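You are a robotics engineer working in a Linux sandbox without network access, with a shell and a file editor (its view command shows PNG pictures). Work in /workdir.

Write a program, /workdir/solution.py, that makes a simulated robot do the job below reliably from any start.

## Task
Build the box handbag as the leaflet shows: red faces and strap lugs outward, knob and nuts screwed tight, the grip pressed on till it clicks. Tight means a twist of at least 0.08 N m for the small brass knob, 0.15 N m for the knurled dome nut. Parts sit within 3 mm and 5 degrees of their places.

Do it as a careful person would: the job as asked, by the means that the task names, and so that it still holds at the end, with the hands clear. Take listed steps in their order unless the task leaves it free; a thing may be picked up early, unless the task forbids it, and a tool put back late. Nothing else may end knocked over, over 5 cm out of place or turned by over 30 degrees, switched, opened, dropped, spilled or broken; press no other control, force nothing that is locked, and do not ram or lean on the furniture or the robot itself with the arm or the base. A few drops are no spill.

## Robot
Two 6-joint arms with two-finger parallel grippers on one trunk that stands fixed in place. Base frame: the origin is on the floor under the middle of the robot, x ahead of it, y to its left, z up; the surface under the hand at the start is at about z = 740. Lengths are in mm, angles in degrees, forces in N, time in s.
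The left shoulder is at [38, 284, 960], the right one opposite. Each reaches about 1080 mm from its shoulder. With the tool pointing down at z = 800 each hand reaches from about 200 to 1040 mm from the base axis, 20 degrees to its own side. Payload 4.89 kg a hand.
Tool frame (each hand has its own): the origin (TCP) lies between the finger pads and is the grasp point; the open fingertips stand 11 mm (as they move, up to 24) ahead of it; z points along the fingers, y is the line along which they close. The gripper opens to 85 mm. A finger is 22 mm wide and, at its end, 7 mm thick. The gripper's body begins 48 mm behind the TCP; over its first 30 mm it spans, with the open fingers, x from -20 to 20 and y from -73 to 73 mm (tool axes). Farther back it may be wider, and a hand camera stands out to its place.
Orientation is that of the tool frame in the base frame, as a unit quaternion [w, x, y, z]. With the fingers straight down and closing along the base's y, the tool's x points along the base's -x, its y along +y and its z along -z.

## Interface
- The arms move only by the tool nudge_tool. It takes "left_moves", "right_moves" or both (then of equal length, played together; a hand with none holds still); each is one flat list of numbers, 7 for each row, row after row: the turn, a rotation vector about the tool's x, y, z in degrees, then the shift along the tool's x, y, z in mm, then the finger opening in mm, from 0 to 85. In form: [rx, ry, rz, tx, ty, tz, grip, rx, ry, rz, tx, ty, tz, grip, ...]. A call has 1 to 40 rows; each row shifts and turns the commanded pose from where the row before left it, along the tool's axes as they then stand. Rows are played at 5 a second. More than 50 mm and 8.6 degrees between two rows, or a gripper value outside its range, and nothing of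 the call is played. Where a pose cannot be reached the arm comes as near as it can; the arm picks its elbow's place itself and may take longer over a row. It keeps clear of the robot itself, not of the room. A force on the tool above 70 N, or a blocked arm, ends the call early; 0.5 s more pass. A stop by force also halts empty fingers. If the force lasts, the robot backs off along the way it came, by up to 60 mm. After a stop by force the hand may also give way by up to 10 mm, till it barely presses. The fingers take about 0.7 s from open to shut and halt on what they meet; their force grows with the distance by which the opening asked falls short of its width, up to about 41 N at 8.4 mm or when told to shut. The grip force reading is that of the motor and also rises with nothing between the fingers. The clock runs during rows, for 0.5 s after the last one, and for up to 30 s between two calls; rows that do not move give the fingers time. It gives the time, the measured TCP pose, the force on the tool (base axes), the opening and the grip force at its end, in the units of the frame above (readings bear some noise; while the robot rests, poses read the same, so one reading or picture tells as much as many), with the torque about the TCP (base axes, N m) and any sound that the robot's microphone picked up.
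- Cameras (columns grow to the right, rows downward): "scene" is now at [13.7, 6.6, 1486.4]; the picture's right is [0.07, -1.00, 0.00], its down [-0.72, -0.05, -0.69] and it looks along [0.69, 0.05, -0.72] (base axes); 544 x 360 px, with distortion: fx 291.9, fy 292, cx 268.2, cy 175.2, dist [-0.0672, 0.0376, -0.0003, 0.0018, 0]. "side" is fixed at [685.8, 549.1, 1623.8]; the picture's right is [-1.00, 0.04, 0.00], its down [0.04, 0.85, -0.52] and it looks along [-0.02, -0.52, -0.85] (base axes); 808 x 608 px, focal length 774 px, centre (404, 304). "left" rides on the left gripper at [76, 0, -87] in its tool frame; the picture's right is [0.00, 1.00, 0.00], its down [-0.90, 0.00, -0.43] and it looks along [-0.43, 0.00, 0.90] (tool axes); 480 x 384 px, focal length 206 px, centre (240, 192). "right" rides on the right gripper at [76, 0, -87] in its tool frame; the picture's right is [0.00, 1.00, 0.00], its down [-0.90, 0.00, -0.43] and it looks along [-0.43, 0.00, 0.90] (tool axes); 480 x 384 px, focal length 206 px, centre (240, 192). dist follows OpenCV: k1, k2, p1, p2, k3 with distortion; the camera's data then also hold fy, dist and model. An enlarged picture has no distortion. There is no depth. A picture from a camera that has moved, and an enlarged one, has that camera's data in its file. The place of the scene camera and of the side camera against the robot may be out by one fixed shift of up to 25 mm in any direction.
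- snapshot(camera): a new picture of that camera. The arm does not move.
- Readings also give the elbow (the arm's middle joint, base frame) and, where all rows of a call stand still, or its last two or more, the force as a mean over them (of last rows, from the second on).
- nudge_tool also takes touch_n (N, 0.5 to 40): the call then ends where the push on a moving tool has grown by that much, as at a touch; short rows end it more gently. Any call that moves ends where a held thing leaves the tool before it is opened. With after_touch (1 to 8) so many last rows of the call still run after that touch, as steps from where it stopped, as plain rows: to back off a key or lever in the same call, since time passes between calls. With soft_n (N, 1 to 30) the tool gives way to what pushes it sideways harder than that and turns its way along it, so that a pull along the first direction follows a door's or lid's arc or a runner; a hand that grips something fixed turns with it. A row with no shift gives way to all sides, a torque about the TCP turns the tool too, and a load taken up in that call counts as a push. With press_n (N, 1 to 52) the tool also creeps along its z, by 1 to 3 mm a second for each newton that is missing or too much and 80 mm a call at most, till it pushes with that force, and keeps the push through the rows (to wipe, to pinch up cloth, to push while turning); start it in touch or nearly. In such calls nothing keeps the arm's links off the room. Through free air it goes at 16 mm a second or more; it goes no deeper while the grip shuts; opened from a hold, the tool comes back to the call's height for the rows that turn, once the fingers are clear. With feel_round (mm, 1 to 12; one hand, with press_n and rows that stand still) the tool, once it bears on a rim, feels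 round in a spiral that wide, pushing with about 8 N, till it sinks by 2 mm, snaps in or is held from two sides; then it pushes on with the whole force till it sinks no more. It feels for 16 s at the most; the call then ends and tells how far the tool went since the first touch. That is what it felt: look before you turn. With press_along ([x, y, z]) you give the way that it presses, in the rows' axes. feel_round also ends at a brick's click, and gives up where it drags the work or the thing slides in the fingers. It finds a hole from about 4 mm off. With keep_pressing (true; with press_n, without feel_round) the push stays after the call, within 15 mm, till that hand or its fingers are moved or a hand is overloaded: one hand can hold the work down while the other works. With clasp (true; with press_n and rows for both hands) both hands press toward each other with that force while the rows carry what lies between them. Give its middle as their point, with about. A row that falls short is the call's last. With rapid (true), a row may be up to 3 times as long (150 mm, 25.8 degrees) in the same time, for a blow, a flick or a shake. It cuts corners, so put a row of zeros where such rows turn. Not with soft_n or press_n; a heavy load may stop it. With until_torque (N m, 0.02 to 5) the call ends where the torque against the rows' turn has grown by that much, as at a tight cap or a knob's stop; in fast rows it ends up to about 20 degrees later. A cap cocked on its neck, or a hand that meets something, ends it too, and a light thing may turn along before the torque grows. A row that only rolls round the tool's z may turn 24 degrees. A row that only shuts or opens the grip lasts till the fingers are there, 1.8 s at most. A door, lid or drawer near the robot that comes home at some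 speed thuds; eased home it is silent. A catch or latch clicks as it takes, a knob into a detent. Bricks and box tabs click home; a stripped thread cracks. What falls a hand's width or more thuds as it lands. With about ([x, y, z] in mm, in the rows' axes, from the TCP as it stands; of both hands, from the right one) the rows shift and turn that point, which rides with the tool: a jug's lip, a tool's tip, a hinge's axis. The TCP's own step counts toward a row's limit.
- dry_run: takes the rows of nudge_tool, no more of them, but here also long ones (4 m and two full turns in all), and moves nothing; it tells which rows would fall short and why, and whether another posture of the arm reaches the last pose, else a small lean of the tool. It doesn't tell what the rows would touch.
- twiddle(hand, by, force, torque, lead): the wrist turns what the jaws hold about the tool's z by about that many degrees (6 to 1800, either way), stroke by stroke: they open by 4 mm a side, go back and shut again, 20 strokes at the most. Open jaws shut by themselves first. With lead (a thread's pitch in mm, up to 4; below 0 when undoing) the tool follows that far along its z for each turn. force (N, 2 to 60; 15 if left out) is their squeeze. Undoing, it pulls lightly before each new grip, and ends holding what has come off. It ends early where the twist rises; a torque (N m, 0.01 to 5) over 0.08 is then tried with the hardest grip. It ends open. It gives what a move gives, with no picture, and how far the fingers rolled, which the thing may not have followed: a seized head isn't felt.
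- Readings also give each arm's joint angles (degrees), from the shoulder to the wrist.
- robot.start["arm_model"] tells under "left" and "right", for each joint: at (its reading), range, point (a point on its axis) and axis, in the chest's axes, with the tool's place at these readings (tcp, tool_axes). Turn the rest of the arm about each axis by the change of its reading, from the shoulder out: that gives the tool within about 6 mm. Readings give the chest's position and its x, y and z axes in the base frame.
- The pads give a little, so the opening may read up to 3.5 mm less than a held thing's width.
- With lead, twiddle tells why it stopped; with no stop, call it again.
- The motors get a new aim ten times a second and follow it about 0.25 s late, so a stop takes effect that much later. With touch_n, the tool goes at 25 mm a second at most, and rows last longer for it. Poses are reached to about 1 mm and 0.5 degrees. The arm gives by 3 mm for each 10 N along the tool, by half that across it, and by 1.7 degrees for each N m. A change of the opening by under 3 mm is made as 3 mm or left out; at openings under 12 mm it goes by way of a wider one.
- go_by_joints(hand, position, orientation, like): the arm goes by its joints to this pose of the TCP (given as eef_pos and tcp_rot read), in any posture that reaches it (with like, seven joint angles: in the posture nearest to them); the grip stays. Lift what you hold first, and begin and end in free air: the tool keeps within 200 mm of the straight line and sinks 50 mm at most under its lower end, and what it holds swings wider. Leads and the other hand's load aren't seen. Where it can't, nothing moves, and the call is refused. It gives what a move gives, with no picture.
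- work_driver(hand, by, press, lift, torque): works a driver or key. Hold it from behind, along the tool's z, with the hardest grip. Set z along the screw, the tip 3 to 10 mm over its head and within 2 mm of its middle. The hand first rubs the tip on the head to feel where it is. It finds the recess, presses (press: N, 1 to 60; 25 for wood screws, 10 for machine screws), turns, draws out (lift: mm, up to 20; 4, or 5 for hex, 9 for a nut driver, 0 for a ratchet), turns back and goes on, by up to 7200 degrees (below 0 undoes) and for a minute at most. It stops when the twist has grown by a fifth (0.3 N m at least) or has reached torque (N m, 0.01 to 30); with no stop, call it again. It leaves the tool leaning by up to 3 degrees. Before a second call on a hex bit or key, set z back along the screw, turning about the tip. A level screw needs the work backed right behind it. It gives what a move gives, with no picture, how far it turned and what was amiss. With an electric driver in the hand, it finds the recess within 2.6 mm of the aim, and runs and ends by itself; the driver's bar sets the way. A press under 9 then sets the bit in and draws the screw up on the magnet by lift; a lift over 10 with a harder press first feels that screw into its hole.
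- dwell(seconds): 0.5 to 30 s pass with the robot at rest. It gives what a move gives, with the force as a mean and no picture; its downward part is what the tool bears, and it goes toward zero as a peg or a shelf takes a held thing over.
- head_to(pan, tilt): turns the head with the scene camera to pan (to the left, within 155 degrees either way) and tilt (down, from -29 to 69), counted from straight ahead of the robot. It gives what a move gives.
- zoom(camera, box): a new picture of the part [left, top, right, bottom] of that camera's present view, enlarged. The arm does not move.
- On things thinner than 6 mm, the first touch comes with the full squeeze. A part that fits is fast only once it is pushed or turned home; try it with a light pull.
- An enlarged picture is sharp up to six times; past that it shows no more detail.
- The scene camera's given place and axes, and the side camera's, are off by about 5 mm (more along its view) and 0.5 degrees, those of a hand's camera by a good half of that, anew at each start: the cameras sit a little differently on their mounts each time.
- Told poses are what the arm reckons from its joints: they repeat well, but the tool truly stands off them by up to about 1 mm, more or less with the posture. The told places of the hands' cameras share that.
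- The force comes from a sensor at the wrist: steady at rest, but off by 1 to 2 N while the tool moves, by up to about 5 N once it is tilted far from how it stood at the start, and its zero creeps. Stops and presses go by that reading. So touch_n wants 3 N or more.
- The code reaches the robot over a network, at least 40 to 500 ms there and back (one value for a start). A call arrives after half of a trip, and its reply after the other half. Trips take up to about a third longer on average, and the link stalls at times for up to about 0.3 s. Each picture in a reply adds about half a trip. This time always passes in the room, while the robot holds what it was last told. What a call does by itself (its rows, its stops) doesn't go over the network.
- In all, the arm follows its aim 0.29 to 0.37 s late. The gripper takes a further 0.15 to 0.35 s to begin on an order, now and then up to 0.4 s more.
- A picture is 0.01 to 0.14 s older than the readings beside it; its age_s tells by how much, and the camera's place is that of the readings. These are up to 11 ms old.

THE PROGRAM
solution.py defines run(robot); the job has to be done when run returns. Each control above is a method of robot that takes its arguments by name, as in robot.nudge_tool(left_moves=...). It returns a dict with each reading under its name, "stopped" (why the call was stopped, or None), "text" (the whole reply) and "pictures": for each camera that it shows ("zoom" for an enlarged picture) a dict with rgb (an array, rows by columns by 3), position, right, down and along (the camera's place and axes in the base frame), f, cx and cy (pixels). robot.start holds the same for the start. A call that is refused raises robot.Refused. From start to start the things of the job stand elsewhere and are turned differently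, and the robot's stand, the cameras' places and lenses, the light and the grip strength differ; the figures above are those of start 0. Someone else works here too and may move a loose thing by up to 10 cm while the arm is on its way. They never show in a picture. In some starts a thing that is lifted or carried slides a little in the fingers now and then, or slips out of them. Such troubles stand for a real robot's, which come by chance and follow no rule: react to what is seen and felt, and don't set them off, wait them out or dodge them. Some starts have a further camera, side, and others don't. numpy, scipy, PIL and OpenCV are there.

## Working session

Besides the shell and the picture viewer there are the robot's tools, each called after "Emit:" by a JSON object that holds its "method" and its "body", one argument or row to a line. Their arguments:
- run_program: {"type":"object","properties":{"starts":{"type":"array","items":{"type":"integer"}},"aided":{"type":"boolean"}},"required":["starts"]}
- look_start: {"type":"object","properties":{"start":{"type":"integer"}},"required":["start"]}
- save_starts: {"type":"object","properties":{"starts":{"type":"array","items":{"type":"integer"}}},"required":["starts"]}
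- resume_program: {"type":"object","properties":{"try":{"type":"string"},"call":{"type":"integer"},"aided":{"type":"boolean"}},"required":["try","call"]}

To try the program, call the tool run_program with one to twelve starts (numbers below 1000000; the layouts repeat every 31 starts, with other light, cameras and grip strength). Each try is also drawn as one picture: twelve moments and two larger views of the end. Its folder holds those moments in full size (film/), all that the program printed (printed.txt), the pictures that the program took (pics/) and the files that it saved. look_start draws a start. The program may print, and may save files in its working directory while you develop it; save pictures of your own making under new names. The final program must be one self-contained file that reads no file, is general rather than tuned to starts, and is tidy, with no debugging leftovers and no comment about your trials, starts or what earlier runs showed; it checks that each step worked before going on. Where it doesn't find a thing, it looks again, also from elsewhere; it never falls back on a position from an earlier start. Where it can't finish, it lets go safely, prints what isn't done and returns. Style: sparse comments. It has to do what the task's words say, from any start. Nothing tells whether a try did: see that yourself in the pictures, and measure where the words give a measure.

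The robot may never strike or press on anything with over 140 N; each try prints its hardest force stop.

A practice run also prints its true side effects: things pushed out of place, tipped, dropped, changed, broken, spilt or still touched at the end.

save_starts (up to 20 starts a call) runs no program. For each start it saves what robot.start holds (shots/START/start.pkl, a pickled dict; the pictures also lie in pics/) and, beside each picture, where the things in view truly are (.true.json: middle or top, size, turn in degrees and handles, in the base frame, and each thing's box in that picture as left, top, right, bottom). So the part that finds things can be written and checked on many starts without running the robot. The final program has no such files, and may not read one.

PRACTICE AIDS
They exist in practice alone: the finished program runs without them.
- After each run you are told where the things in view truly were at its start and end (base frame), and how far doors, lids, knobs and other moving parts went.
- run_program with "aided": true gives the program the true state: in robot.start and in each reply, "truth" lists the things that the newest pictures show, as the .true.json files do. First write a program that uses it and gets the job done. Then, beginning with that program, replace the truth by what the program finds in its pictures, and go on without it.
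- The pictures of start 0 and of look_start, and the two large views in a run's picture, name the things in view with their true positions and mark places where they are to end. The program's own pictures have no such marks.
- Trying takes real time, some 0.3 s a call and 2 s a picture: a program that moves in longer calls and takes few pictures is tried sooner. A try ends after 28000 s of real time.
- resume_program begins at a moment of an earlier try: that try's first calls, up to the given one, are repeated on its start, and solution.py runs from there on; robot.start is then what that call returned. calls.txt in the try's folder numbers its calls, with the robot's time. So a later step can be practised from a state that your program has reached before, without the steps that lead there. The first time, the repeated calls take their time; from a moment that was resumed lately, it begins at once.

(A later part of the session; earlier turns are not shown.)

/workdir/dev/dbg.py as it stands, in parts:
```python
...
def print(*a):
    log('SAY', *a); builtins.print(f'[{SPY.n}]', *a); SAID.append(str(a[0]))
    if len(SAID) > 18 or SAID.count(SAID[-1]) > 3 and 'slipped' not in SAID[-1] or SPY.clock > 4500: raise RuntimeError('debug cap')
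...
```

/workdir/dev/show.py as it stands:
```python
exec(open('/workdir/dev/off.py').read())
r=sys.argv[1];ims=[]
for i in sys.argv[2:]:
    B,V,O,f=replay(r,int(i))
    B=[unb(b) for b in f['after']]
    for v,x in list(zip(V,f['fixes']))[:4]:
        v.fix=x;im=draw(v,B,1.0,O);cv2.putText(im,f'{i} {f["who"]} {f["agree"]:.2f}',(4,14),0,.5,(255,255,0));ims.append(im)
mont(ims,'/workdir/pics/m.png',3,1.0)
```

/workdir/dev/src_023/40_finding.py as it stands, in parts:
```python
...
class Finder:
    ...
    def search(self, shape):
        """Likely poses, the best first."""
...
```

```bash
cd /workdir; export OMP_NUM_THREADS=1 OPENBLAS_NUM_THREADS=1; awk -F'[][ ]' '$2>=107 && $2<=115' runs/023_start5/log.txt | sed 's/ w[0-9]* c[0-9]*//' | cut -c1-200; awk -F'[][ ]' '$2>=553 && $2<=632' runs/023_start5/log.txt | sed 's/ w[0-9]* c[0-9]*//' | grep -v nudge| cut -c1-200; python3 dev/show.py runs/023_start5 28 32
```

```text
[107 190]   nudge r 18  [379.3, -409.1, 1100.4] F [0.4, -0.3, 0.6] T [0.05, 0.07, 0.0] w 28.1 j -22.8 
[108 195]   nudge l 17  [635.0, 245.5, 938.0] F [-0.4, 0.1, -0.4] T [-0.03, -0.06, 0.01] w 36.4 j -106.9 
[110 197]   nudge l 5  [616.7, 338.8, 892.8] F [-0.3, -0.6, 0.1] T [0.09, -0.04, 0.03] w 36.4 j -116.3 
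[111 197] FIT28 inspect end 0.88 moved [0.76 0.02 1.53 0.03 0.19 0.65] mid [617.8  338.23 791.53] tilt 0
[111 197] FIT29 inspect end 0.83 moved [ 0.82 -0.06 -0.   -0.    0.    0.7 ] mid [617.86 338.15 790.  ] tilt 180
[111 197] FIT30 inspect end 0.68 moved [ 0.39 -0.03 -0.   -0.   -0.    1.31] mid [617.43 338.19 790.  ] tilt 180
[111 197] FIT31 inspect end 0.39 moved [ 1.4   1.1  -6.4  -0.   -0.    2.54] mid [618.44 339.32 783.6 ] tilt 0
[111 197] inspect True TRUTH [([619.0, 339.0, 790.0], -21.0, 0), ([770.0, 89.0, 806.0], 90.0, 0)]
[112 199]   nudge l 3  [618.3, 338.6, 860.0] F [-0.5, -0.2, 0.4] T [0.02, -0.07, 0.02] w 36.4 j -115.8 
[113 202]   nudge l 9 {'touch_n': 5} [618.1, 338.4, 829.7] F [-0.5, 0.0, 0.5] T [-0.01, -0.07, 0.02] w 36.4 j -115.8 
[114 204]   nudge l 3  [618.1, 338.5, 829.7] F [-0.6, -0.3, 0.5] T [-0.01, -0.08, 0.01] w 20.0 j -116.0 
[115 204] FIT32 measure_hold end 0.77 moved [ 2.26  0.19  0.    0.38  0.   -0.18] mid [618.46 338.96 791.95] tilt 0
[115 204] measure_hold 0.77 hold [ 1.94  0.13  0.18  0.38  0.37 -0.18]
[553 1113] FIT206 from_afar base 0.76 moved [ 0.  0. -0. -0.  0.  0.] mid [769.29  -1.87 816.5 ] tilt 0
[553 1113] FIT207 seated lug 0.87 moved [ 0.69  0.68  0.12 -0.73 -0.24  0.22] mid [769.39 -99.84 857.12] tilt 1
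[553 1113] FIT208 seated lug 0.87 moved [ 0.67  0.7  -3.84 -0.7  -0.21  0.22] mid [769.37 -99.82 857.16] tilt 1
[553 1113] FIT209 seated lug 0.44 moved [-0.23  1.98  0.17 -4.81 -2.48  0.53] mid [768.47 -98.53 865.17] tilt 5
[553 1113] seated True TRUTH [([770.0, 98.0, 857.0], 90.0, 3), ([769.0, -99.0, 857.0], -90.0, 0)]
[553 1113] FIT210 verify lug 0.78 moved [ 0.67  0.58  0.   -0.    0.    0.31] mid [769.37 -99.93 857.  ] tilt 0
[553 1113] swing 0.4 [ 0.64  1.28 -0.03] TRUTH [([770.0, 98.0, 857.0], 90.0, 3), ([769.0, -99.0, 857.0], -90.0, 0)]
[553 1113] swing 0.2 [ 0.6   0.65 -0.01] TRUTH [([770.0, 98.0, 857.0], 90.0, 3), ([769.0, -99.0, 857.0], -90.0, 0)]
[553 1113] STEP collar
[553 1113] DO take left collar [   0.    6.   28.  119. -119.   16.] 33.5
[558 1130] FIT211 inspect collar 0.96 moved [-0.78  0.83 -0.    0.   -0.    0.61] mid [902.23  51.14 745.  ] tilt 0
[558 1130] FIT212 inspect collar 0.92 moved [-0.78  0.83 -0.    0.   -0.    0.61] mid [902.23  51.14 745.  ] tilt 180
[558 1130] FIT213 inspect collar 0.49 moved [ 0.93 -0.05  4.01 -9.72  0.26 -3.09] mid [903.94  50.26 749.01] tilt 90
[558 1130] FIT214 inspect collar 0.49 moved [ 0.93 -0.05  4.01 -9.72  0.26 -3.09] mid [903.94  50.26 749.01] tilt 90
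[558 1130] FIT215 inspect collar 0.46 moved [-0.43  0.46  4.05 -0.01 -0.79 -0.96] mid [902.58  50.77 749.05] tilt 90
[558 1130] FIT216 inspect collar 0.46 moved [-0.43  0.46  4.05 -0.01 -0.79 -0.96] mid [902.58  50.77 749.05] tilt 90
[558 1130] inspect True TRUTH [([903.0, 50.0, 745.0], -154.0, 0), ([586.0, -186.0, 754.0], 14.0, 0)]
[562 1138] SAY the fingers missed the collar
[562 1138] STEP survey
[600 1176] STOCK FIT217 2s missing [] handle[611,-325,779]t0 grip[695,-21,757]t0 nut[708,-143,759]t0 nut[593,173,758]t0 collar[586,-187,754]t0 collar[903,49,745]t0
[600 1176] STEP collar
[600 1176] DO take left collar [   0.    6.   28.  119. -119.   16.] 33.5
[604 1193] FIT218 inspect collar 0.98 moved [-1.09  1.93 -0.   -0.   -0.   -0.92] mid [902.28  51.29 745.  ] tilt 0
[604 1193] FIT219 inspect collar 0.94 moved [-1.09  1.93 -0.   -0.   -0.   -0.92] mid [902.28  51.29 745.  ] tilt 180
[604 1193] FIT220 inspect collar 0.45 moved [ -0.67   1.73   0.67 -10.07   5.8   -5.39] mid [902.7   51.09 745.67] tilt 95
[604 1193] FIT221 inspect collar 0.45 moved [ -0.67   1.73   0.67 -10.07   5.8   -5.39] mid [902.7   51.09 745.67] tilt 85
[604 1193] FIT222 inspect collar 0.44 moved [ -1.56   2.64  -1.24 -13.03   5.39   2.08] mid [901.81  52.   743.76] tilt 103
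[604 1193] FIT223 inspect collar 0.44 moved [ -1.56   2.64  -1.24 -13.03   5.39   2.08] mid [901.81  52.   743.76] tilt 77
[604 1193] inspect True TRUTH [([903.0, 50.0, 745.0], -154.0, 0), ([586.0, -186.0, 754.0], 14.0, 0)]
[608 1200] FIT224 measure_hold collar 0.61 moved [ 1.87 -0.09 -0.    0.    0.    0.  ] mid [902.45  50.05 745.51] tilt 0
[608 1200] measure_hold 0.61 hold [ 1.36 -0.16 -0.2   0.   -0.06  0.  ]
[609 1202] DO put_down left [639. 150. 749.  -0.   0.  90.]
[614 1220] STEP collar
[614 1220] DO take left collar [   0.   -0.   25.  -47. -174.   -0.] 33.5
[618 1231] FIT226 inspect collar 0.84 moved [-0.97  0.29  2.21 -0.31  0.29 -0.56] mid [638.28 150.01 756.21] tilt 0
[618 1231] FIT227 inspect collar 0.84 moved [-0.97  0.29  2.21 -0.31  0.29 -0.56] mid [638.28 150.01 756.21] tilt 180
[618 1231] FIT228 inspect collar 0.41 moved [-0.39  0.38  1.87 -1.85 12.06 -0.99] mid [638.86 150.1  755.87] tilt 102
[618 1231] FIT229 inspect collar 0.41 moved [-0.39  0.38  1.87 -1.85 12.06 -0.99] mid [638.86 150.1  755.87] tilt 78
[618 1231] FIT230 inspect collar 0.43 moved [-1.51 -0.47  3.99  0.13 -6.49  2.07] mid [637.74 149.25 757.99] tilt 90
[618 1231] FIT231 inspect collar 0.43 moved [-1.51 -0.47  3.99  0.13 -6.49  2.07] mid [637.74 149.25 757.99] tilt 90
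[618 1231] inspect True TRUTH [([639.0, 150.0, 754.0], -152.0, 0), ([586.0, -186.0, 754.0], 14.0, 0)]
[622 1238] FIT232 measure_hold collar 0.72 moved [ 0.29 -0.21  0.    0.    0.   -0.  ] mid [637.61 150.27 756.48] tilt 1
[622 1238] measure_hold 0.72 hold [ 0.47 -0.15  0.41  0.    0.1  -0.  ]
[623 1240] DO mount left collar [  88.    0.  110.   -0.   -0. -135.]
[625 1246] FIT234 sight tips 0.84 moved [ 0.04  1.2   0.    0.   -0.   -0.  ] mid [769.33  -0.66 880.5 ] tilt 0
[626 1246] FIT235 from_afar tips 0.8 moved [ 0. -0. -0. -0.  0.  0.] mid [769.33  -0.66 880.5 ] tilt 0
[627 1246] FIT236 measure_hold collar 0.73 moved [ 0.07 -0.01  0.    0.    0.   -0.  ] mid [780.74  41.2  909.7 ] tilt 0
[627 1246] FIT237 measure_hold collar 0.73 moved [-0.  0.  0.  0.  0. -0.] mid [780.74  41.2  909.7 ] tilt 0
[627 1246] measure_hold 0.73 hold [ 0.54 -0.16  0.41  0.    0.1  -0.  ]
[630 1252] lower 24.9
```

View /workdir/pics/m.png

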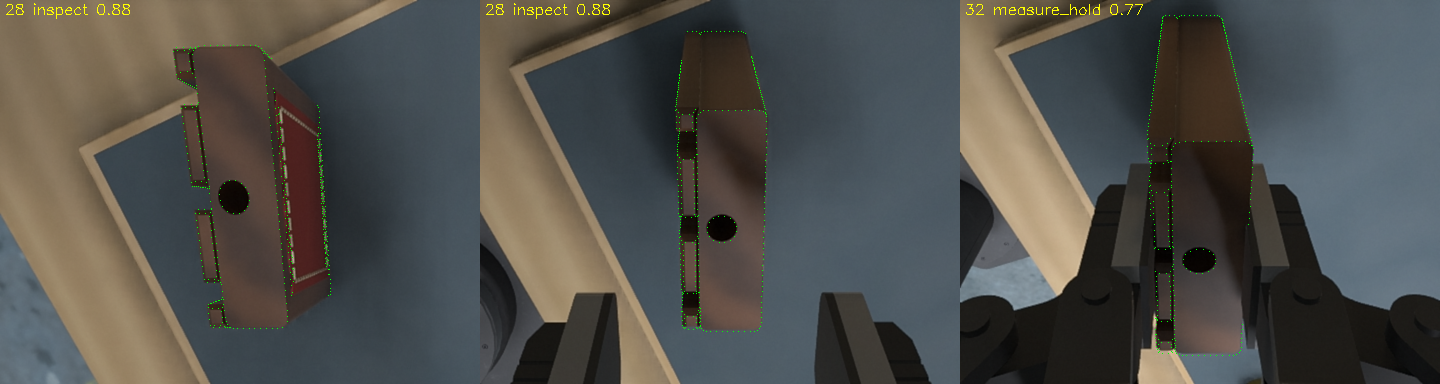

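```bash
cd /workdir; grep -l feel_round runs/*/solution.py | head
```

```text
runs/012_start10/solution.py
```

```bash
cd /workdir; awk -F'[][ ]' '$2>=310 && $2<=500' runs/023_start16/log.txt | sed 's/ w[0-9]* c[0-9]*//; s/stopped in row.*/STOP/' | cut -c1-170 | grep -B1 "lower\|FIT\|hold\|TRUTH" | grep -v "^--" | awk '/lower/{print prev " v" $NF; next} /nudge/{prev=$0; next} {print}' | sed 's/{.*}//' | head -90
```

```text
[310 636] STOCK FIT116 18s missing [] handle[613,-296,779]t0 top[727,-304,758]t0 grip[645,12,757]t0 lug[651,-81,759]t0 lug[651,81,759]t0 nut[873,-228,759]t0 nut[674,285,7
[314 665] FIT117 inspect rim 0.94 moved [ 0.1  -0.72 -0.    0.    0.   -0.17] mid [766.08 426.99 744.  ] tilt 0
[314 665] FIT118 inspect rim 0.9 moved [ 0.1  -0.72 -0.    0.    0.   -0.17] mid [766.08 426.99 744.  ] tilt 180
[314 665] inspect True TRUTH [([765.0, 427.0, 744.0], 174.0, 0)]
[318 672] FIT119 measure_hold rim 0.79 moved [-1.09  0.45  0.    0.73  0.   -0.26] mid [766.07 426.67 743.76] tilt 1
[318 672] measure_hold 0.79 hold [-1.14  0.44  0.71  0.73 -0.23 -0.26]
[322 686] FIT121 sight tips 0.86 moved [ 0.79  0.29  0.    0.    0.   -0.  ] mid [771.52   0.01 880.5 ] tilt 0
[323 686] FIT122 from_afar tips 0.81 moved [ 0. -0. -0.  0. -0. -0.] mid [771.52   0.01 880.5 ] tilt 0
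[324 686] FIT123 measure_hold rim 0.86 moved [-0.36 -0.34  0.   -0.37  0.    0.12] mid [817.1   -0.77 908.88] tilt 0
[324 686] FIT124 measure_hold rim 0.8 moved [-0.   -0.27  0.   -0.43  0.    0.04] mid [816.95  -0.77 908.87] tilt 1
[324 686] measure_hold 0.8 hold [-1.5  -0.17  0.71 -0.07 -0.23 -0.09]
[327 698]   nudge l 17  [771.0, 1.4, 889.3] F [0.5, 0.4, 0.4] T [-0.06, 0.11, -0.04] w 58.0 j -68.5 STOP v21.89
[329 702]   nudge l 6  [772.2, 1.2, 890.3] F [-0.2, 0.1, -0.7] T [-0.01, 0.06, -0.02] w 58.0 j -68.6 STOP v22.89
[331 706]   nudge l 7  [771.3, 2.2, 890.7] F [0.5, -0.1, 0.0] T [0.0, 0.05, 0.02] w 58.0 j -68.9 STOP v23.29
[333 711]   nudge l 7  [771.6, 0.8, 890.7] F [-0.5, 0.1, 1.4] T [-0.03, 0.07, -0.01] w 58.0 j -68.7 STOP v23.29
[335 715]   nudge l 7  [771.4, 1.6, 890.8] F [0.3, -0.2, 0.4] T [0.02, 0.02, -0.01] w 58.0 j -68.8 STOP v23.39
[337 719]   nudge l 7  [771.8, 2.0, 890.7] F [-0.3, 0.2, 0.2] T [-0.1, 0.06, 0.01] w 58.0 j -68.8 STOP v23.29
[339 723]   nudge l 7  [772.5, 2.2, 891.2] F [-0.3, -0.6, 0.2] T [0.0, 0.05, -0.03] w 58.0 j -68.8 STOP v23.79
[341 727]   nudge l 8  [772.4, 1.1, 890.3] F [-0.6, 0.1, -0.7] T [0.02, 0.02, -0.08] w 58.0 j -68.4 STOP v22.89
[345 733] FIT126 sight tips 0.88 moved [ 1.05  0.39  0.    0.    0.   -0.  ] mid [771.78   0.11 880.5 ] tilt 0
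[346 733] FIT127 from_afar tips 0.82 moved [ 0. -0. -0.  0. -0. -0.] mid [771.78   0.11 880.5 ] tilt 0
[347 733] FIT128 measure_hold rim 0.83 moved [ 0.15  0.49  0.    0.36 -0.   -0.28] mid [817.28  -0.07 908.3 ] tilt 1
[347 733] FIT129 measure_hold rim 0.77 moved [ 0.   -1.01  0.01 -0.84  0.    0.61] mid [816.5   -0.07 908.29] tilt 1
[347 733] measure_hold 0.77 hold [-1.35 -0.68  0.72 -0.55 -0.23  0.24]
[350 742]   nudge l 17  [773.2, 1.3, 901.2] F [0.6, -0.2, 0.6] T [-0.02, 0.04, 0.01] w 58.0 j -68.6 STOP v33.8
[352 747]   nudge l 17  [771.6, 0.7, 899.1] F [0.0, -0.7, -0.5] T [0.1, 0.03, -0.04] w 58.0 j -68.5 STOP v31.7
[354 752]   nudge l 15  [772.3, 2.0, 901.0] F [0.6, 0.1, 1.3] T [-0.12, 0.06, 0.0] w 58.0 j -68.3 STOP v33.6
[356 756]   nudge l 16  [770.7, 2.1, 900.4] F [0.6, -0.9, 0.5] T [0.04, 0.05, 0.01] w 58.0 j -68.2 STOP v33.0
[358 760]   nudge l 16  [773.1, 0.6, 900.7] F [-0.7, 0.1, -0.2] T [-0.03, -0.03, 0.06] w 58.0 j -68.2 STOP v33.3
[360 765]   nudge l 16  [773.4, 2.7, 901.4] F [0.5, -0.6, 1.0] T [0.08, 0.02, -0.03] w 58.0 j -68.3 STOP v34.0
[362 769]   nudge l 17  [772.2, 4.0, 901.4] F [0.3, -0.4, 0.3] T [0.08, -0.01, 0.0] w 58.0 j -68.4 STOP v34.0
[364 774]   nudge l 17  [774.6, 1.1, 901.7] F [0.7, -0.7, 1.0] T [0.18, 0.06, -0.02] w 58.0 j -68.9 STOP v34.3
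[368 780] FIT131 sight tips 0.88 moved [ 1.3   0.43  0.    0.    0.   -0.  ] mid [772.03   0.15 880.5 ] tilt 0
[369 780] FIT132 from_afar tips 0.82 moved [ 0. -0. -0.  0. -0. -0.] mid [772.03   0.15 880.5 ] tilt 0
[370 780] FIT133 measure_hold rim 0.82 moved [-0.11  0.9   0.    0.86 -0.   -0.36] mid [817.27   0.33 907.89] tilt 1
[370 780] FIT134 measure_hold rim 0.75 moved [ 0.   -0.8   0.01 -0.79  0.    0.32] mid [816.69   0.32 907.89] tilt 0
[370 780] measure_hold 0.75 hold [-1.46 -0.58  0.71 -0.48 -0.22  0.2 ]
[373 790]   nudge l 17  [771.7, 0.5, 900.2] F [-0.2, 0.2, -0.4] T [-0.01, 0.02, -0.05] w 58.0 j -68.3 STOP v32.8
[375 795]   nudge l 16  [771.6, 2.4, 899.5] F [-0.3, -0.8, -0.5] T [0.09, 0.03, -0.06] w 58.0 j -68.5 STOP v32.1
[377 799]   nudge l 15  [773.6, 0.3, 901.2] F [0.5, -0.2, 0.4] T [0.07, 0.03, 0.0] w 58.0 j -68.3 STOP v33.8
[379 803]   nudge l 17  [773.9, 2.3, 901.3] F [0.2, -0.8, 0.6] T [0.12, -0.02, 0.0] w 58.0 j -68.5 STOP v33.9
[381 808]   nudge l 17  [772.1, -0.6, 901.3] F [0.2, -0.2, 0.7] T [0.04, -0.02, -0.01] w 58.0 j -68.3 STOP v33.9
[383 814]   nudge l 17  [770.2, 1.0, 889.2] F [0.5, -0.2, -0.3] T [0.03, -0.02, -0.03] w 58.0 j -68.5 STOP v21.8
[386 820]   nudge l 3  [770.3, 1.2, 881.5] F [0.8, 0.0, 1.8] T [0.09, 0.02, -0.13] w 58.0 j -68.2 STOP v14.1
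[388 824]   nudge l 3  [769.2, 0.4, 881.4] F [-0.1, -0.5, -4.6] T [0.08, -0.04, -0.01] w 58.0 j -68.4 STOP v14.0
[392 830] FIT136 sight tips 0.84 moved [ 0.35 -0.23  0.    0.    0.   -0.  ] mid [771.07  -0.51 880.5 ] tilt 0
[393 830] FIT137 from_afar tips 0.82 moved [ 0. -0. -0.  0. -0. -0.] mid [771.07  -0.51 880.5 ] tilt 0
[394 830] FIT138 measure_hold rim 0.42 moved [ 0.73 -0.04 -0.    0.72 -0.   -0.11] mid [817.18   0.74 907.56] tilt 1
[394 830] FIT139 measure_hold rim 0.87 moved [-0.   -0.09  0.   -0.23  0.    0.02] mid [817.66   0.13 906.15] tilt 6
[394 830] measure_hold 0.87 hold [-2.89 -0.26  2.18 -0.15  5.38  0.02]
[397 840]   nudge l 17  [770.1, 1.6, 902.8] F [0.1, 0.5, 0.2] T [-0.02, 0.03, -0.03] w 58.0 j -70.0 STOP v34.21
[399 845]   nudge l 17  [771.4, 3.2, 903.2] F [0.3, 0.3, 0.7] T [-0.08, 0.0, 0.02] w 58.0 j -70.1 STOP v34.61
[401 850]   nudge l 17  [768.4, 2.8, 901.2] F [0.6, -0.3, 0.0] T [0.11, 0.05, 0.0] w 58.0 j -70.0 STOP v32.61
[403 854]   nudge l 16  [773.0, -0.2, 903.3] F [0.2, -0.4, 0.0] T [0.02, -0.01, 0.0] w 58.0 j -70.1 STOP v34.71
[405 859]   nudge l 17  [773.7, 3.9, 903.5] F [0.0, 0.6, 0.8] T [-0.14, 0.0, -0.04] w 58.0 j -70.3 STOP v34.91
[407 863]   nudge l 18  [769.7, 5.4, 903.2] F [0.5, -0.7, 1.1] T [0.1, 0.03, -0.01] w 58.0 j -70.3 STOP v34.61
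[409 868]   nudge l 17  [768.6, 0.7, 903.3] F [0.5, -0.5, 0.2] T [0.03, 0.03, 0.01] w 58.0 j -70.0 STOP v34.71
[411 873]   nudge l 17  [772.1, 5.7, 903.3] F [-0.1, -0.5, 0.8] T [0.07, -0.06, 0.01] w 58.0 j -70.4 STOP v34.71
[457 944] STOCK FIT141 2s missing [] handle[613,-296,779]t0 top[727,-304,758]t0 grip[645,12,757]t0 lug[651,-81,759]t0 lug[651,81,759]t0 nut[873,-228,759]t0 nut[674,285,75
[461 959] FIT142 inspect rim 1.01 moved [-0.39 -0.7   0.    0.   -0.   -0.  ] mid [641.69 509.28 744.  ] tilt 0
[461 959] FIT143 inspect rim 0.97 moved [-0.39 -0.7   0.    0.   -0.   -0.  ] mid [641.69 509.28 744.  ] tilt 180
[461 959] inspect True TRUTH [([641.0, 510.0, 744.0], 90.0, 0)]
[465 967] FIT144 measure_hold rim 0.82 moved [-0.78  0.16  0.    0.53 -0.    0.38] mid [642.01 509.02 744.05] tilt 0
[465 967] measure_hold 0.82 hold [-0.96  0.12  0.51  0.53 -0.    0.38]
[468 976] FIT146 sight tips 0.9 moved [ 0.33  0.02  0.    0.    0.   -0.  ] mid [771.05  -0.26 880.5 ] tilt 0
[469 976] FIT147 from_afar tips 0.81 moved [ 0. -0. -0.  0. -0. -0.] mid [771.05  -0.26 880.5 ] tilt 0
[470 976] FIT148 measure_hold rim 0.6 moved [-0.72 -2.59  0.06 -3.17  0.01  0.07] mid [814.64  -0.47 907.43] tilt 3
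[470 976] FIT149 measure_hold rim 0.83 moved [-0.   -0.16  0.   -0.41  0.   -0.02] mid [816.09  -0.05 904.57] tilt 1
[470 976] measure_hold 0.83 hold [-1.34 -0.38  3.43 -0.28  0.22  0.03]
[473 985]   nudge l 17  [771.8, 0.9, 905.1] F [0.4, -0.1, 0.5] T [0.04, 0.02, 0.03] w 58.0 j -68.7 STOP v34.98
[476 993]   nudge l 17  [770.3, 1.7, 894.2] F [0.7, -1.0, 0.2] T [0.15, 0.06, 0.0] w 58.0 j -68.7 STOP v24.08
[479 999]   nudge l 3  [770.7, 0.9, 885.1] F [-0.9, -0.1, 1.5] T [-0.08, 0.06, 0.01] w 58.0 j -68.6 STOP v14.98
[481 1003]   nudge l 3  [770.9, 1.2, 885.3] F [-0.4, -0.9, 0.5] T [-0.07, 0.07, -0.03] w 58.0 j -68.5 STOP v15.18
[483 1006]   nudge l 3  [771.3, 1.6, 885.2] F [-0.6, -1.3, 0.0] T [0.0, 0.05, -0.04] w 58.0 j -68.6 STOP v15.08
[485 1009]   nudge l 3  [771.4, 2.5, 887.6] F [-0.6, -0.9, 0.0] T [-0.11, 0.04, -0.01] w 58.0 j -69.1 STOP v17.48
[488 1015]   nudge l 3  [771.0, 0.6, 885.0] F [-0.7, 2.9, 0.7] T [-0.04, 0.03, -0.05] w 58.0 j -68.6 STOP v14.88
[491 1020]   nudge l 6  [770.0, 0.2, 869.8] F [0.2, -0.8, 5.7] T [0.04, 0.07, -0.01] w 58.0 j -68.7  v-0.32
[498 1031] FIT151 verify base 0.81 moved [-0.46 -0.76  0.    0.   -0.   -0.17] mid [770.27  -1.04 816.5 ] tilt 0
[499 1031] FIT152 from_afar base 0.82 moved [-0.  0. -0.  0.  0. -0.] mid [770.27  -1.04 816.5 ] tilt 0
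[499 1031] FIT153 seated rim 0.85 moved [ 0.18 -0.13  0.52 -0.08 -0.21  0.12] mid [770.45  -1.17 851.52] tilt 0
[499 1031] FIT154 seated rim 0.85 moved [ 0.16 -0.18 -3.3  -0.04  0.11  0.12] mid [770.43  -1.22 851.7 ] tilt 0
[499 1031] FIT155 seated rim 0.58 moved [-1.21 -0.96 -1.52 -0.18  7.54  0.03] mid [769.06  -2.   857.48] tilt 8
[499 1031] seated True TRUTH [([770.0, -1.0, 851.0], -90.0, 0)]
[499 1031] FIT156 verify rim 0.92 moved [ 0.22 -0.13  0.   -0.   -0.    0.13] mid [770.49  -1.17 851.  ] tilt 0
```

```bash
cd /workdir; for r in runs/023_*; do grep -B4 "SAY the fingers missed" $r/log.txt | sed 's/ w[0-9]* c[0-9]*//; s/stopped in row.*/STOP/' | cut -c1-170 | sed "s/^/${r#runs/023_start} /"; done
```

```text
12 [297 514]   nudge r 3  [720.2, -51.9, 771.5] F [6.0, -0.2, 3.4] T [0.03, -0.07, 0.02] w 36.9 j 109.3 
12 [298 517]   nudge r 3  [720.5, -51.9, 771.8] F [-0.2, -0.1, 0.4] T [0.03, 0.0, -0.01] w 62.4 j 109.2 
12 [299 519]   nudge r 6  [723.1, -52.2, 818.9] F [0.2, -0.3, -0.6] T [0.06, 0.04, -0.02] w 62.4 j 109.2 
12 [300 520]   nudge r 3  [725.4, -53.4, 821.1] F [-0.3, 0.0, -0.5] T [0.01, -0.04, -0.02] w 62.4 j 109.0 
12 [300 520] SAY the fingers missed the top
14 [856 1578]   nudge r 4  [506.9, -78.0, 799.6] F [-0.7, -0.8, -0.1] T [0.12, -0.1, 0.03] w 24.0 j -65.3 
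14 [857 1580]   nudge r 9 {'touch_n': 5} [509.5, -78.2, 774.3] F [-1.0, -0.3, 0.9] T [0.06, -0.1, 0.01] w 24.0 j -65.3 STOP
14 [858 1582]   nudge r 3  [509.4, -78.2, 774.3] F [-0.7, -0.2, 0.2] T [0.03, -0.08, 0.01] w 24.0 j -65.3 
14 [859 1584]   nudge r 6  [502.9, -78.8, 823.5] F [-0.3, -0.2, -0.4] T [0.03, -0.04, 0.0] w 24.0 j -65.1 
14 [859 1584] SAY the fingers missed the handle
15 [452 1091]   nudge l 3  [685.3, 210.4, 804.1] F [1.0, -0.3, -0.2] T [0.04, 0.15, 0.02] w 33.6 j 96.7 
15 [453 1094]   nudge l 9 {'touch_n': 5} [685.8, 210.5, 782.7] F [1.7, -0.6, -0.1] T [0.07, 0.07, 0.06] w 33.1 j 96.7 STOP
15 [454 1095]   nudge l 3  [685.7, 210.4, 782.9] F [1.6, -0.2, 0.0] T [0.06, 0.03, 0.05] w 33.1 j 96.7 
15 [455 1098]   nudge l 6  [685.4, 210.4, 832.9] F [0.9, 0.1, -0.7] T [-0.04, 0.14, 0.03] w 33.6 j 96.7 
15 [455 1098] SAY the fingers missed the collar
16 [269 580]   nudge l 3  [704.1, 448.3, 767.0] F [0.4, -2.8, 9.9] T [-0.23, 0.13, -0.03] w 49.6 j 165.6 
16 [270 583]   nudge l 3  [704.0, 448.7, 767.1] F [0.5, -0.3, 0.3] T [0.04, 0.04, 0.01] w 74.5 j 165.5 
16 [271 585]   nudge l 6  [703.5, 449.3, 812.9] F [0.3, -0.4, -0.4] T [0.05, 0.01, -0.02] w 74.5 j 165.6 
16 [272 587]   nudge l 3  [703.6, 449.3, 816.9] F [0.2, 0.2, -0.5] T [-0.03, -0.01, -0.01] w 74.5 j 165.4 
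16 [272 587] SAY the fingers missed the rim
5 [559 1132]   nudge l 3  [888.3, 50.9, 797.3] F [1.0, 0.8, 1.6] T [-0.11, 0.18, 0.01] w 33.2 j -164.0 
5 [560 1134]   nudge l 8 {'touch_n': 5} [895.0, 51.1, 774.3] F [0.9, 1.0, 1.9] T [-0.1, 0.16, 0.01] w 33.2 j -164.2 STOP
5 [561 1136]   nudge l 3  [894.8, 50.9, 774.3] F [1.1, 0.8, 1.5] T [-0.1, 0.16, 0.02] w 33.2 j -164.1 
5 [562 1138]   nudge l 6  [881.6, 51.4, 823.0] F [0.7, 0.5, 0.5] T [-0.06, 0.12, 0.01] w 33.2 j -163.9 
5 [562 1138] SAY the fingers missed the collar
7 [390 693]   nudge r 9 {'touch_n': 5} [472.8, -128.6, 775.5] F [0.3, -0.2, 0.4] T [0.04, 0.03, 0.0] w 34.0 j -145.2 
7 [391 695]   nudge r 3  [473.9, -128.9, 775.3] F [-0.2, -0.5, 0.7] T [0.07, -0.04, 0.0] w 20.0 j -145.2 
7 [392 697]   nudge r 3  [473.9, -128.9, 775.3] F [0.2, -0.7, 0.5] T [0.09, 0.02, 0.0] w 33.2 j -145.2 
7 [393 699]   nudge r 6  [473.3, -129.2, 825.1] F [-0.2, -0.5, -0.4] T [0.06, -0.03, -0.01] w 33.2 j -145.3 
7 [393 699] SAY the fingers missed the knob
7 --
7 [496 885]   nudge r 8 {'touch_n': 5} [473.2, -129.2, 774.6] F [0.3, -0.2, 0.0] T [0.04, 0.06, 0.02] w 33.2 j -100.2 
7 [497 887]   nudge r 3  [473.3, -129.2, 774.7] F [0.2, 0.5, 0.5] T [-0.02, -0.02, 0.03] w 20.4 j -100.2 
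7 [498 888]   nudge r 3  [473.3, -129.2, 774.7] F [0.1, -0.2, -0.2] T [0.03, 0.01, 0.02] w 33.6 j -100.2 
7 [499 890]   nudge r 6  [473.2, -129.2, 824.5] F [0.1, -0.6, -0.6] T [0.1, 0.01, 0.02] w 33.6 j -100.2 
7 [499 890] SAY the fingers missed the knob
7 --
7 [603 1086]   nudge r 9 {'touch_n': 5} [472.1, -130.1, 774.5] F [-0.6, -0.5, 0.7] T [0.09, -0.07, 0.02] w 33.6 j -40.2 
7 [604 1088]   nudge r 3  [472.0, -130.0, 774.6] F [-0.6, -0.1, 0.9] T [0.04, -0.03, 0.04] w 20.0 j -40.2 
7 [605 1090]   nudge r 3  [472.0, -130.0, 774.6] F [-0.6, 0.2, 0.5] T [0.0, -0.06, 0.02] w 33.2 j -40.2 
7 [606 1092]   nudge r 6  [472.1, -130.0, 824.5] F [-0.1, -0.4, -0.4] T [0.06, 0.0, -0.02] w 33.2 j -40.2 
7 [606 1092] SAY the fingers missed the knob
7 --
7 [709 1269]   nudge r 9 {'touch_n': 5} [471.0, -129.4, 774.1] F [-0.4, 0.0, 0.5] T [0.01, -0.07, 0.01] w 34.0 j -10.0 
7 [710 1271]   nudge r 3  [471.0, -129.4, 774.2] F [0.1, -0.2, 0.4] T [0.0, 0.01, 0.02] w 20.4 j -10.0 
7 [711 1273]   nudge r 3  [471.0, -129.4, 774.2] F [-0.1, -0.6, 0.0] T [0.09, -0.02, 0.01] w 33.6 j -10.0 
7 [712 1275]   nudge r 6  [470.8, -129.2, 824.1] F [-0.6, -0.2, -0.6] T [0.03, -0.1, -0.01] w 33.6 j -10.0 
7 [712 1275] SAY the fingers missed the knob
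9 [369 636]   nudge r 9 {'touch_n': 5} [589.0, 1.4, 781.5] F [-0.4, -0.2, 0.2] T [0.06, -0.05, 0.0] w 85.2 j 123.8 
9 [370 638]   nudge r 3  [589.0, 1.4, 781.5] F [0.0, -0.1, 0.4] T [0.04, 0.0, -0.01] w 66.5 j 124.0 
9 [371 640]   nudge r 3  [589.0, 1.4, 781.6] F [-0.1, 0.0, 0.3] T [0.03, -0.01, 0.0] w 85.2 j 124.0 
9 [372 642]   nudge r 6  [585.0, -2.2, 830.7] F [-0.2, 0.1, -0.3] T [0.02, -0.03, -0.02] w 85.2 j 123.8 
9 [372 642] SAY the fingers missed the badge
9 --
9 [473 808]   nudge r 3  [582.1, -78.4, 776.7] F [-9.7, -1.3, 6.0] T [0.04, 0.07, 0.17] w 68.3 j 117.9 STOP
9 [474 810]   nudge r 3  [582.3, -78.6, 776.6] F [-0.2, -0.3, 0.1] T [0.07, -0.04, -0.01] w 85.2 j 118.0 
9 [475 812]   nudge r 6  [583.1, -80.4, 824.8] F [-0.6, -0.1, -0.2] T [0.06, -0.08, -0.02] w 85.2 j 117.9 
9 [476 814]   nudge r 3  [581.1, -81.3, 826.9] F [0.2, 0.2, 0.0] T [0.01, 0.01, -0.02] w 85.2 j 118.3 
9 [476 814] SAY the fingers missed the badge
9 --
9 [577 974]   nudge r 3  [583.5, -79.2, 773.4] F [-8.0, -1.7, 1.3] T [-0.02, 0.09, 0.01] w 67.7 j -68.3 
9 [578 977]   nudge r 3  [582.6, -79.5, 773.5] F [-0.1, 0.3, 0.3] T [-0.02, 0.0, -0.02] w 85.2 j -68.3 
9 [579 979]   nudge r 6  [577.0, -80.5, 822.4] F [0.0, 0.3, 0.1] T [-0.02, 0.0, -0.04] w 85.2 j -68.1 
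9 [580 980]   nudge r 3  [574.8, -81.2, 823.4] F [-0.1, 0.1, 0.1] T [0.02, -0.01, -0.01] w 85.2 j -68.2 
9 [580 980] SAY the fingers missed the badge
9 --
9 [680 1147]   nudge r 9 {'touch_n': 5} [587.8, -77.1, 773.2] F [-0.3, -0.3, 0.3] T [0.06, -0.04, 0.03] w 85.2 j 113.1 
9 [681 1149]   nudge r 3  [580.6, -76.9, 775.6] F [-5.8, -0.7, 1.7] T [0.02, 0.0, -0.11] w 64.4 j 114.2 STOP
9 [682 1152]   nudge r 3  [580.1, -76.9, 775.9] F [-0.3, -0.4, 0.1] T [0.06, -0.04, 0.01] w 85.2 j 114.3 
9 [683 1154]   nudge r 6  [572.3, -65.3, 822.6] F [-0.4, -0.2, -0.3] T [0.04, -0.07, 0.01] w 85.2 j 115.7 
9 [683 1154] SAY the fingers missed the badge
```

```bash
cd /workdir; export OMP_NUM_THREADS=1 OPENBLAS_NUM_THREADS=1; dev/brief.sh 023_start9 220 | tail -22; grep "inspect badge" runs/023_start9/log.txt | cut -c1-170 | tail -6; grep "DO take" runs/023_start9/log.txt | tail -5
```

```text
[537 876] STOCK FIT86 7s missing ['knob'] pocket[747,201,787]t1 handle[511,-312,779]t0 rim[776,-283,757]t4 top[650,-301,758]t0 grip[506,18,757]t0 lug[550,-131,759]t1 lug[550,32,759]t0 nut[448,-131,749]t0 nut[644,-189,758
[569 933] STOCK FIT87 13s missing ['knob'] pocket[747,201,787]t1 handle[511,-312,779]t0 rim[776,-283,757]t4 top[650,-300,758]t0 grip[506,18,757]t0 lug[550,-130,759]t2 lug[550,32,759]t0 nut[448,-131,749]t0 nut[644,-189,75
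[569 933] badge: RESCUE takeR i:T
[580 980] !! the fingers missed the badge
[580 980] survey:
[620 1017] STOCK FIT90 6s missing ['knob'] pocket[747,201,787]t1 handle[511,-312,779]t0 rim[776,-283,757]t4 top[650,-300,758]t0 grip[506,18,757]t0 lug[550,-131,759]t0 lug[550,32,759]t0 nut[448,-131,749]t0 nut[644,-189,75
[641 1046] STOCK FIT91 20s missing ['knob'] pocket[747,201,787]t1 handle[511,-312,779]t0 rim[776,-283,757]t4 top[650,-301,758]t0 grip[506,18,757]t0 lug[550,-131,759]t1 lug[550,32,759]t0 nut[448,-131,749]t0 nut[644,-189,7
[673 1110] STOCK FIT92 8s missing ['knob'] pocket[747,201,787]t1 handle[511,-312,779]t0 rim[776,-283,757]t4 top[650,-300,758]t0 grip[506,18,757]t0 lug[550,-131,759]t1 lug[550,32,759]t0 nut[448,-131,749]t0 nut[644,-189,75
[673 1110] badge: RESCUE takeR i:T
[683 1154] !! the fingers missed the badge
  File "solution.py", line 1973, in build
  File "solution.py", line 2073, in g
  File "solution.py", line 1945, in advance
  File "solution.py", line 2073, in g
  File "solution.py", line 1604, in take
  File "solution.py", line 1595, in close_on
  File "solution.py", line 2131, in run
  File "solution.py", line 1989, in run
  File "solution.py", line 1977, in build
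  File "solution.py", line 2026, in print
    if len(SAID) > 18 or SAID.count(SAID[-1]) > 3 and 'slipped' not in SAID[-1] or SPY.clock > 4500: raise RuntimeError('debug cap')
RuntimeError: debug cap
[162 270 w851 c130] FIT65 inspect badge 0.87 moved [-1.29 -0.22  0.   -0.   -0.66 -0.11] mid [645.66 200.75 787.  ] tilt 1
[265 450 w1090 c204] FIT72 inspect badge 0.74 moved [ 0.34  0.55 -1.47  0.53  1.22  0.16] mid [588.64 -36.11 763.83] tilt 96
[367 632 w1312 c269] FIT79 inspect badge 0.83 moved [-0.04 -0.3  -0.19 -0.17 -0.01 -0.11] mid [588.58 -37.96 765.05] tilt 101
[470 801 w1515 c316] FIT84 inspect badge 0.83 moved [ 0.2   1.15 -1.12  0.04  0.71 -0.1 ] mid [589.72 -38.4  764.41] tilt 98
[574 968 w1717 c368] FIT89 inspect badge 0.79 moved [ 0.3   0.77 -0.99 -0.04  0.15  0.05] mid [589.72 -38.03 763.74] tilt 99
[678 1143 w1947 c419] FIT94 inspect badge 0.77 moved [-0.25  0.23 -1.79 -0.08  1.94 -0.18] mid [588.77 -39.84 763.78] tilt 99
[260 414 w1071 c203] DO take right badge [ 40. -13.  38. -90.  -0.  -0.] 85
[362 594 w1288 c268] DO take right badge [-40. -13.  38.   0. 127. 127.] 85
[465 766 w1493 c315] DO take right badge [ 40. -13.  38.   0. 127. 127.] 85
[569 933 w1693 c367] DO take right badge [ 40. -13.  38. -90.  -0.  -0.] 85
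[673 1110 w1927 c419] DO take right badge [ 37. -12.  38.  16. 119. 119.] 85
```

```bash
cd /workdir; export OMP_NUM_THREADS=1 OPENBLAS_NUM_THREADS=1; python3 dev/show.py runs/023_start9 79 94
```

```text
(no output)
```

View /workdir/pics/m.png

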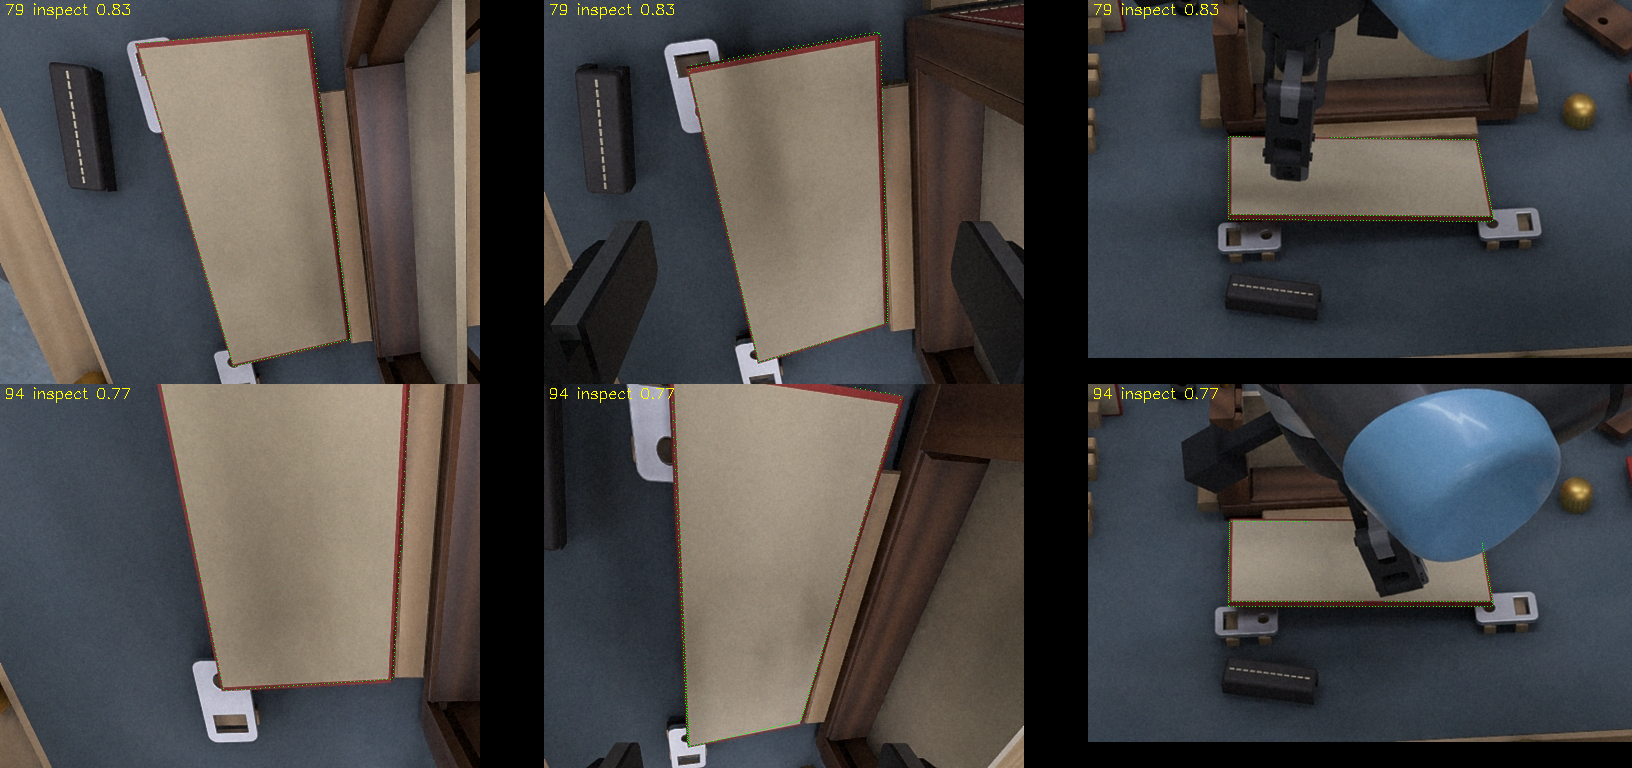

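```bash
cd /workdir; export OMP_NUM_THREADS=1 OPENBLAS_NUM_THREADS=1; grep "STOCK" runs/023_start7/log.txt | sed 's/ w[0-9]* c[0-9]*//' | python3 -c "
import sys,re
for l in sys.stdin:
    print(l.split(' missing')[0], re.search(r'missing \[[^\]]*\]',l).group(0), *re.findall(r'(?:knob|nut|collar)\[[^ ]*',l))"; grep "inspect knob\|inspect True" runs/023_start7/log.txt | tail -9 | cut -c1-170; cat dev/det.py
```

```text
[78 92] STOCK FIT9 484s missing ['nut'] nut[463,-241,759]t0 knob[474,-129,757]t0 collar[769,-188,754]t0 collar[490,-88,754]t0

[104 151] STOCK FIT10 59s missing ['nut'] nut[463,-240,759]t0 knob[473,-129,757]t0 collar[769,-189,754]t0 collar[490,-88,754]t0

[136 229] STOCK FIT11 30s missing ['nut'] nut[463,-240,759]t0 knob[473,-129,757]t0 collar[769,-189,754]t0 collar[490,-88,754]t0

[253 437] STOCK FIT53 24s missing [] nut[463,-241,759]t0 knob[473,-129,757]t0 collar[769,-188,754]t0 collar[490,-88,754]t0 nut[608,-24,759]t14

[432 736] STOCK FIT140 9s missing ['nut'] nut[463,-241,759]t0 knob[472,-130,757]t0 collar[769,-188,754]t0 collar[491,-88,754]t0

[458 775] STOCK FIT141 20s missing ['nut'] nut[463,-241,759]t0 knob[473,-130,757]t0 collar[768,-189,754]t0 collar[490,-88,754]t0

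[490 845] STOCK FIT142 41s missing ['nut'] nut[463,-240,759]t0 knob[473,-130,757]t0 collar[768,-189,754]t0 collar[490,-88,754]t0

[538 926] STOCK FIT149 33s missing ['nut'] nut[463,-241,759]t0 knob[472,-131,757]t0 collar[769,-188,754]t0 collar[491,-88,754]t0

[564 977] STOCK FIT150 23s missing ['nut'] nut[463,-240,759]t0 knob[472,-131,757]t0 collar[768,-189,754]t0 collar[490,-88,754]t0

[597 1051] STOCK FIT151 20s missing ['nut'] nut[463,-240,759]t0 knob[472,-131,757]t0 collar[769,-189,754]t0 collar[490,-88,754]t0

[645 1126] STOCK FIT158 14s missing ['nut'] nut[463,-241,759]t0 knob[471,-130,757]t0 collar[769,-189,754]t0 collar[490,-88,754]t0

[671 1172] STOCK FIT159 14s missing ['nut'] nut[463,-241,760]t0 knob[471,-130,757]t0 collar[768,-189,754]t0 collar[490,-88,754]t0

[703 1236] STOCK FIT160 18s missing ['nut'] nut[463,-240,759]t0 knob[471,-130,757]t0 collar[768,-189,754]t0 collar[490,-88,754]t0

[601 1081 w2094 c414] FIT157 inspect knob 0.5 moved [-0.66  0.95  1.    0.05 -1.21  4.5 ] mid [ 471.58 -129.95  758.  ] tilt 90
[601 1081 w2094 c414] inspect True TRUTH [([605.0, -25.0, 757.0], -102.0, 0)]
[707 1265 w2317 c473] FIT161 inspect knob 0.58 moved [-0.54  1.39  0.   -0.    0.    6.05] mid [ 470.57 -128.89  757.  ] tilt 0
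[707 1265 w2317 c473] FIT162 inspect knob 0.51 moved [-1.46  0.84 -0.   -0.    0.    3.43] mid [ 469.65 -129.43  757.  ] tilt 180
[707 1265 w2317 c473] FIT163 inspect knob 0.47 moved [-0.34 -0.15  1.    1.78  0.01  0.79] mid [ 470.77 -130.43  758.  ] tilt 90
[707 1265 w2317 c473] FIT164 inspect knob 0.54 moved [-1.05  0.4   1.    0.58  0.04  8.14] mid [ 470.07 -129.87  758.  ] tilt 90
[707 1265 w2317 c473] FIT165 inspect knob 0.49 moved [ 0.3   1.01  0.79  0.   -0.2   0.25] mid [ 471.42 -129.26  757.79] tilt 90
[707 1265 w2317 c473] FIT166 inspect knob 0.49 moved [-0.19  0.28  1.    0.14 -1.65  9.87] mid [ 470.93 -129.99  758.  ] tilt 90
[707 1265 w2317 c473] inspect True TRUTH [([605.0, -25.0, 757.0], -102.0, 0)]
exec(open('/workdir/dev/off.py').read())
import time,resource,cProfile,pstats
class R: pass
def stock(run,k=0,prof=False):
    F=[f for f in fits(run) if f['who']=='stock'][k]
    r=R(); r.start=pickle.load(open(rundir(run)+'/start.pkl','rb'))
    job=Job(r); known=[unb(b) for b in F['others']]
    job.set_board([b for b in known if b.kind=='board'][0].pose)
    job.loose=[unb(b) for b in F['before']]
    built=[b for b in known if b.kind not in('table','board','base','leaflet')]
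    for s,b in zip(job.seats,built): s.body=b
    views=[loadv(rundir(run),v) for v in F['views']]
    t=time.time()
    def go(): job.take_stock(Finder(views,known))
    if prof:
        p=cProfile.Profile();p.runcall(go);pstats.Stats(p).sort_stats('tottime').print_stats(14)
    else: go()
    for b in job.loose: b.pose=squared(b)
    ref=[unb(b) for b in F['after']]
    odd=[b for b in job.loose if min([np.linalg.norm(b.middle-c.middle) for c in ref if c.kind==b.kind]+[99])>3 or b.pose[2,2]<.95]
    print(run,f'{time.time()-t:.0f}s',resource.getrusage(0).ru_maxrss//1024,'MB missing',job.missing(),' '.join(f'{b.kind}{b.middle.round().astype(int).tolist()}t{angle(b.pose[:3,2],Z):.0f}' for b in odd),flush=True)
if __name__=='__main__':
    for a in sys.argv[1:]:
        if a!='p': stock(*[int(x) if i else x for i,x in enumerate(a.split(':'))],prof='p' in sys.argv)
```

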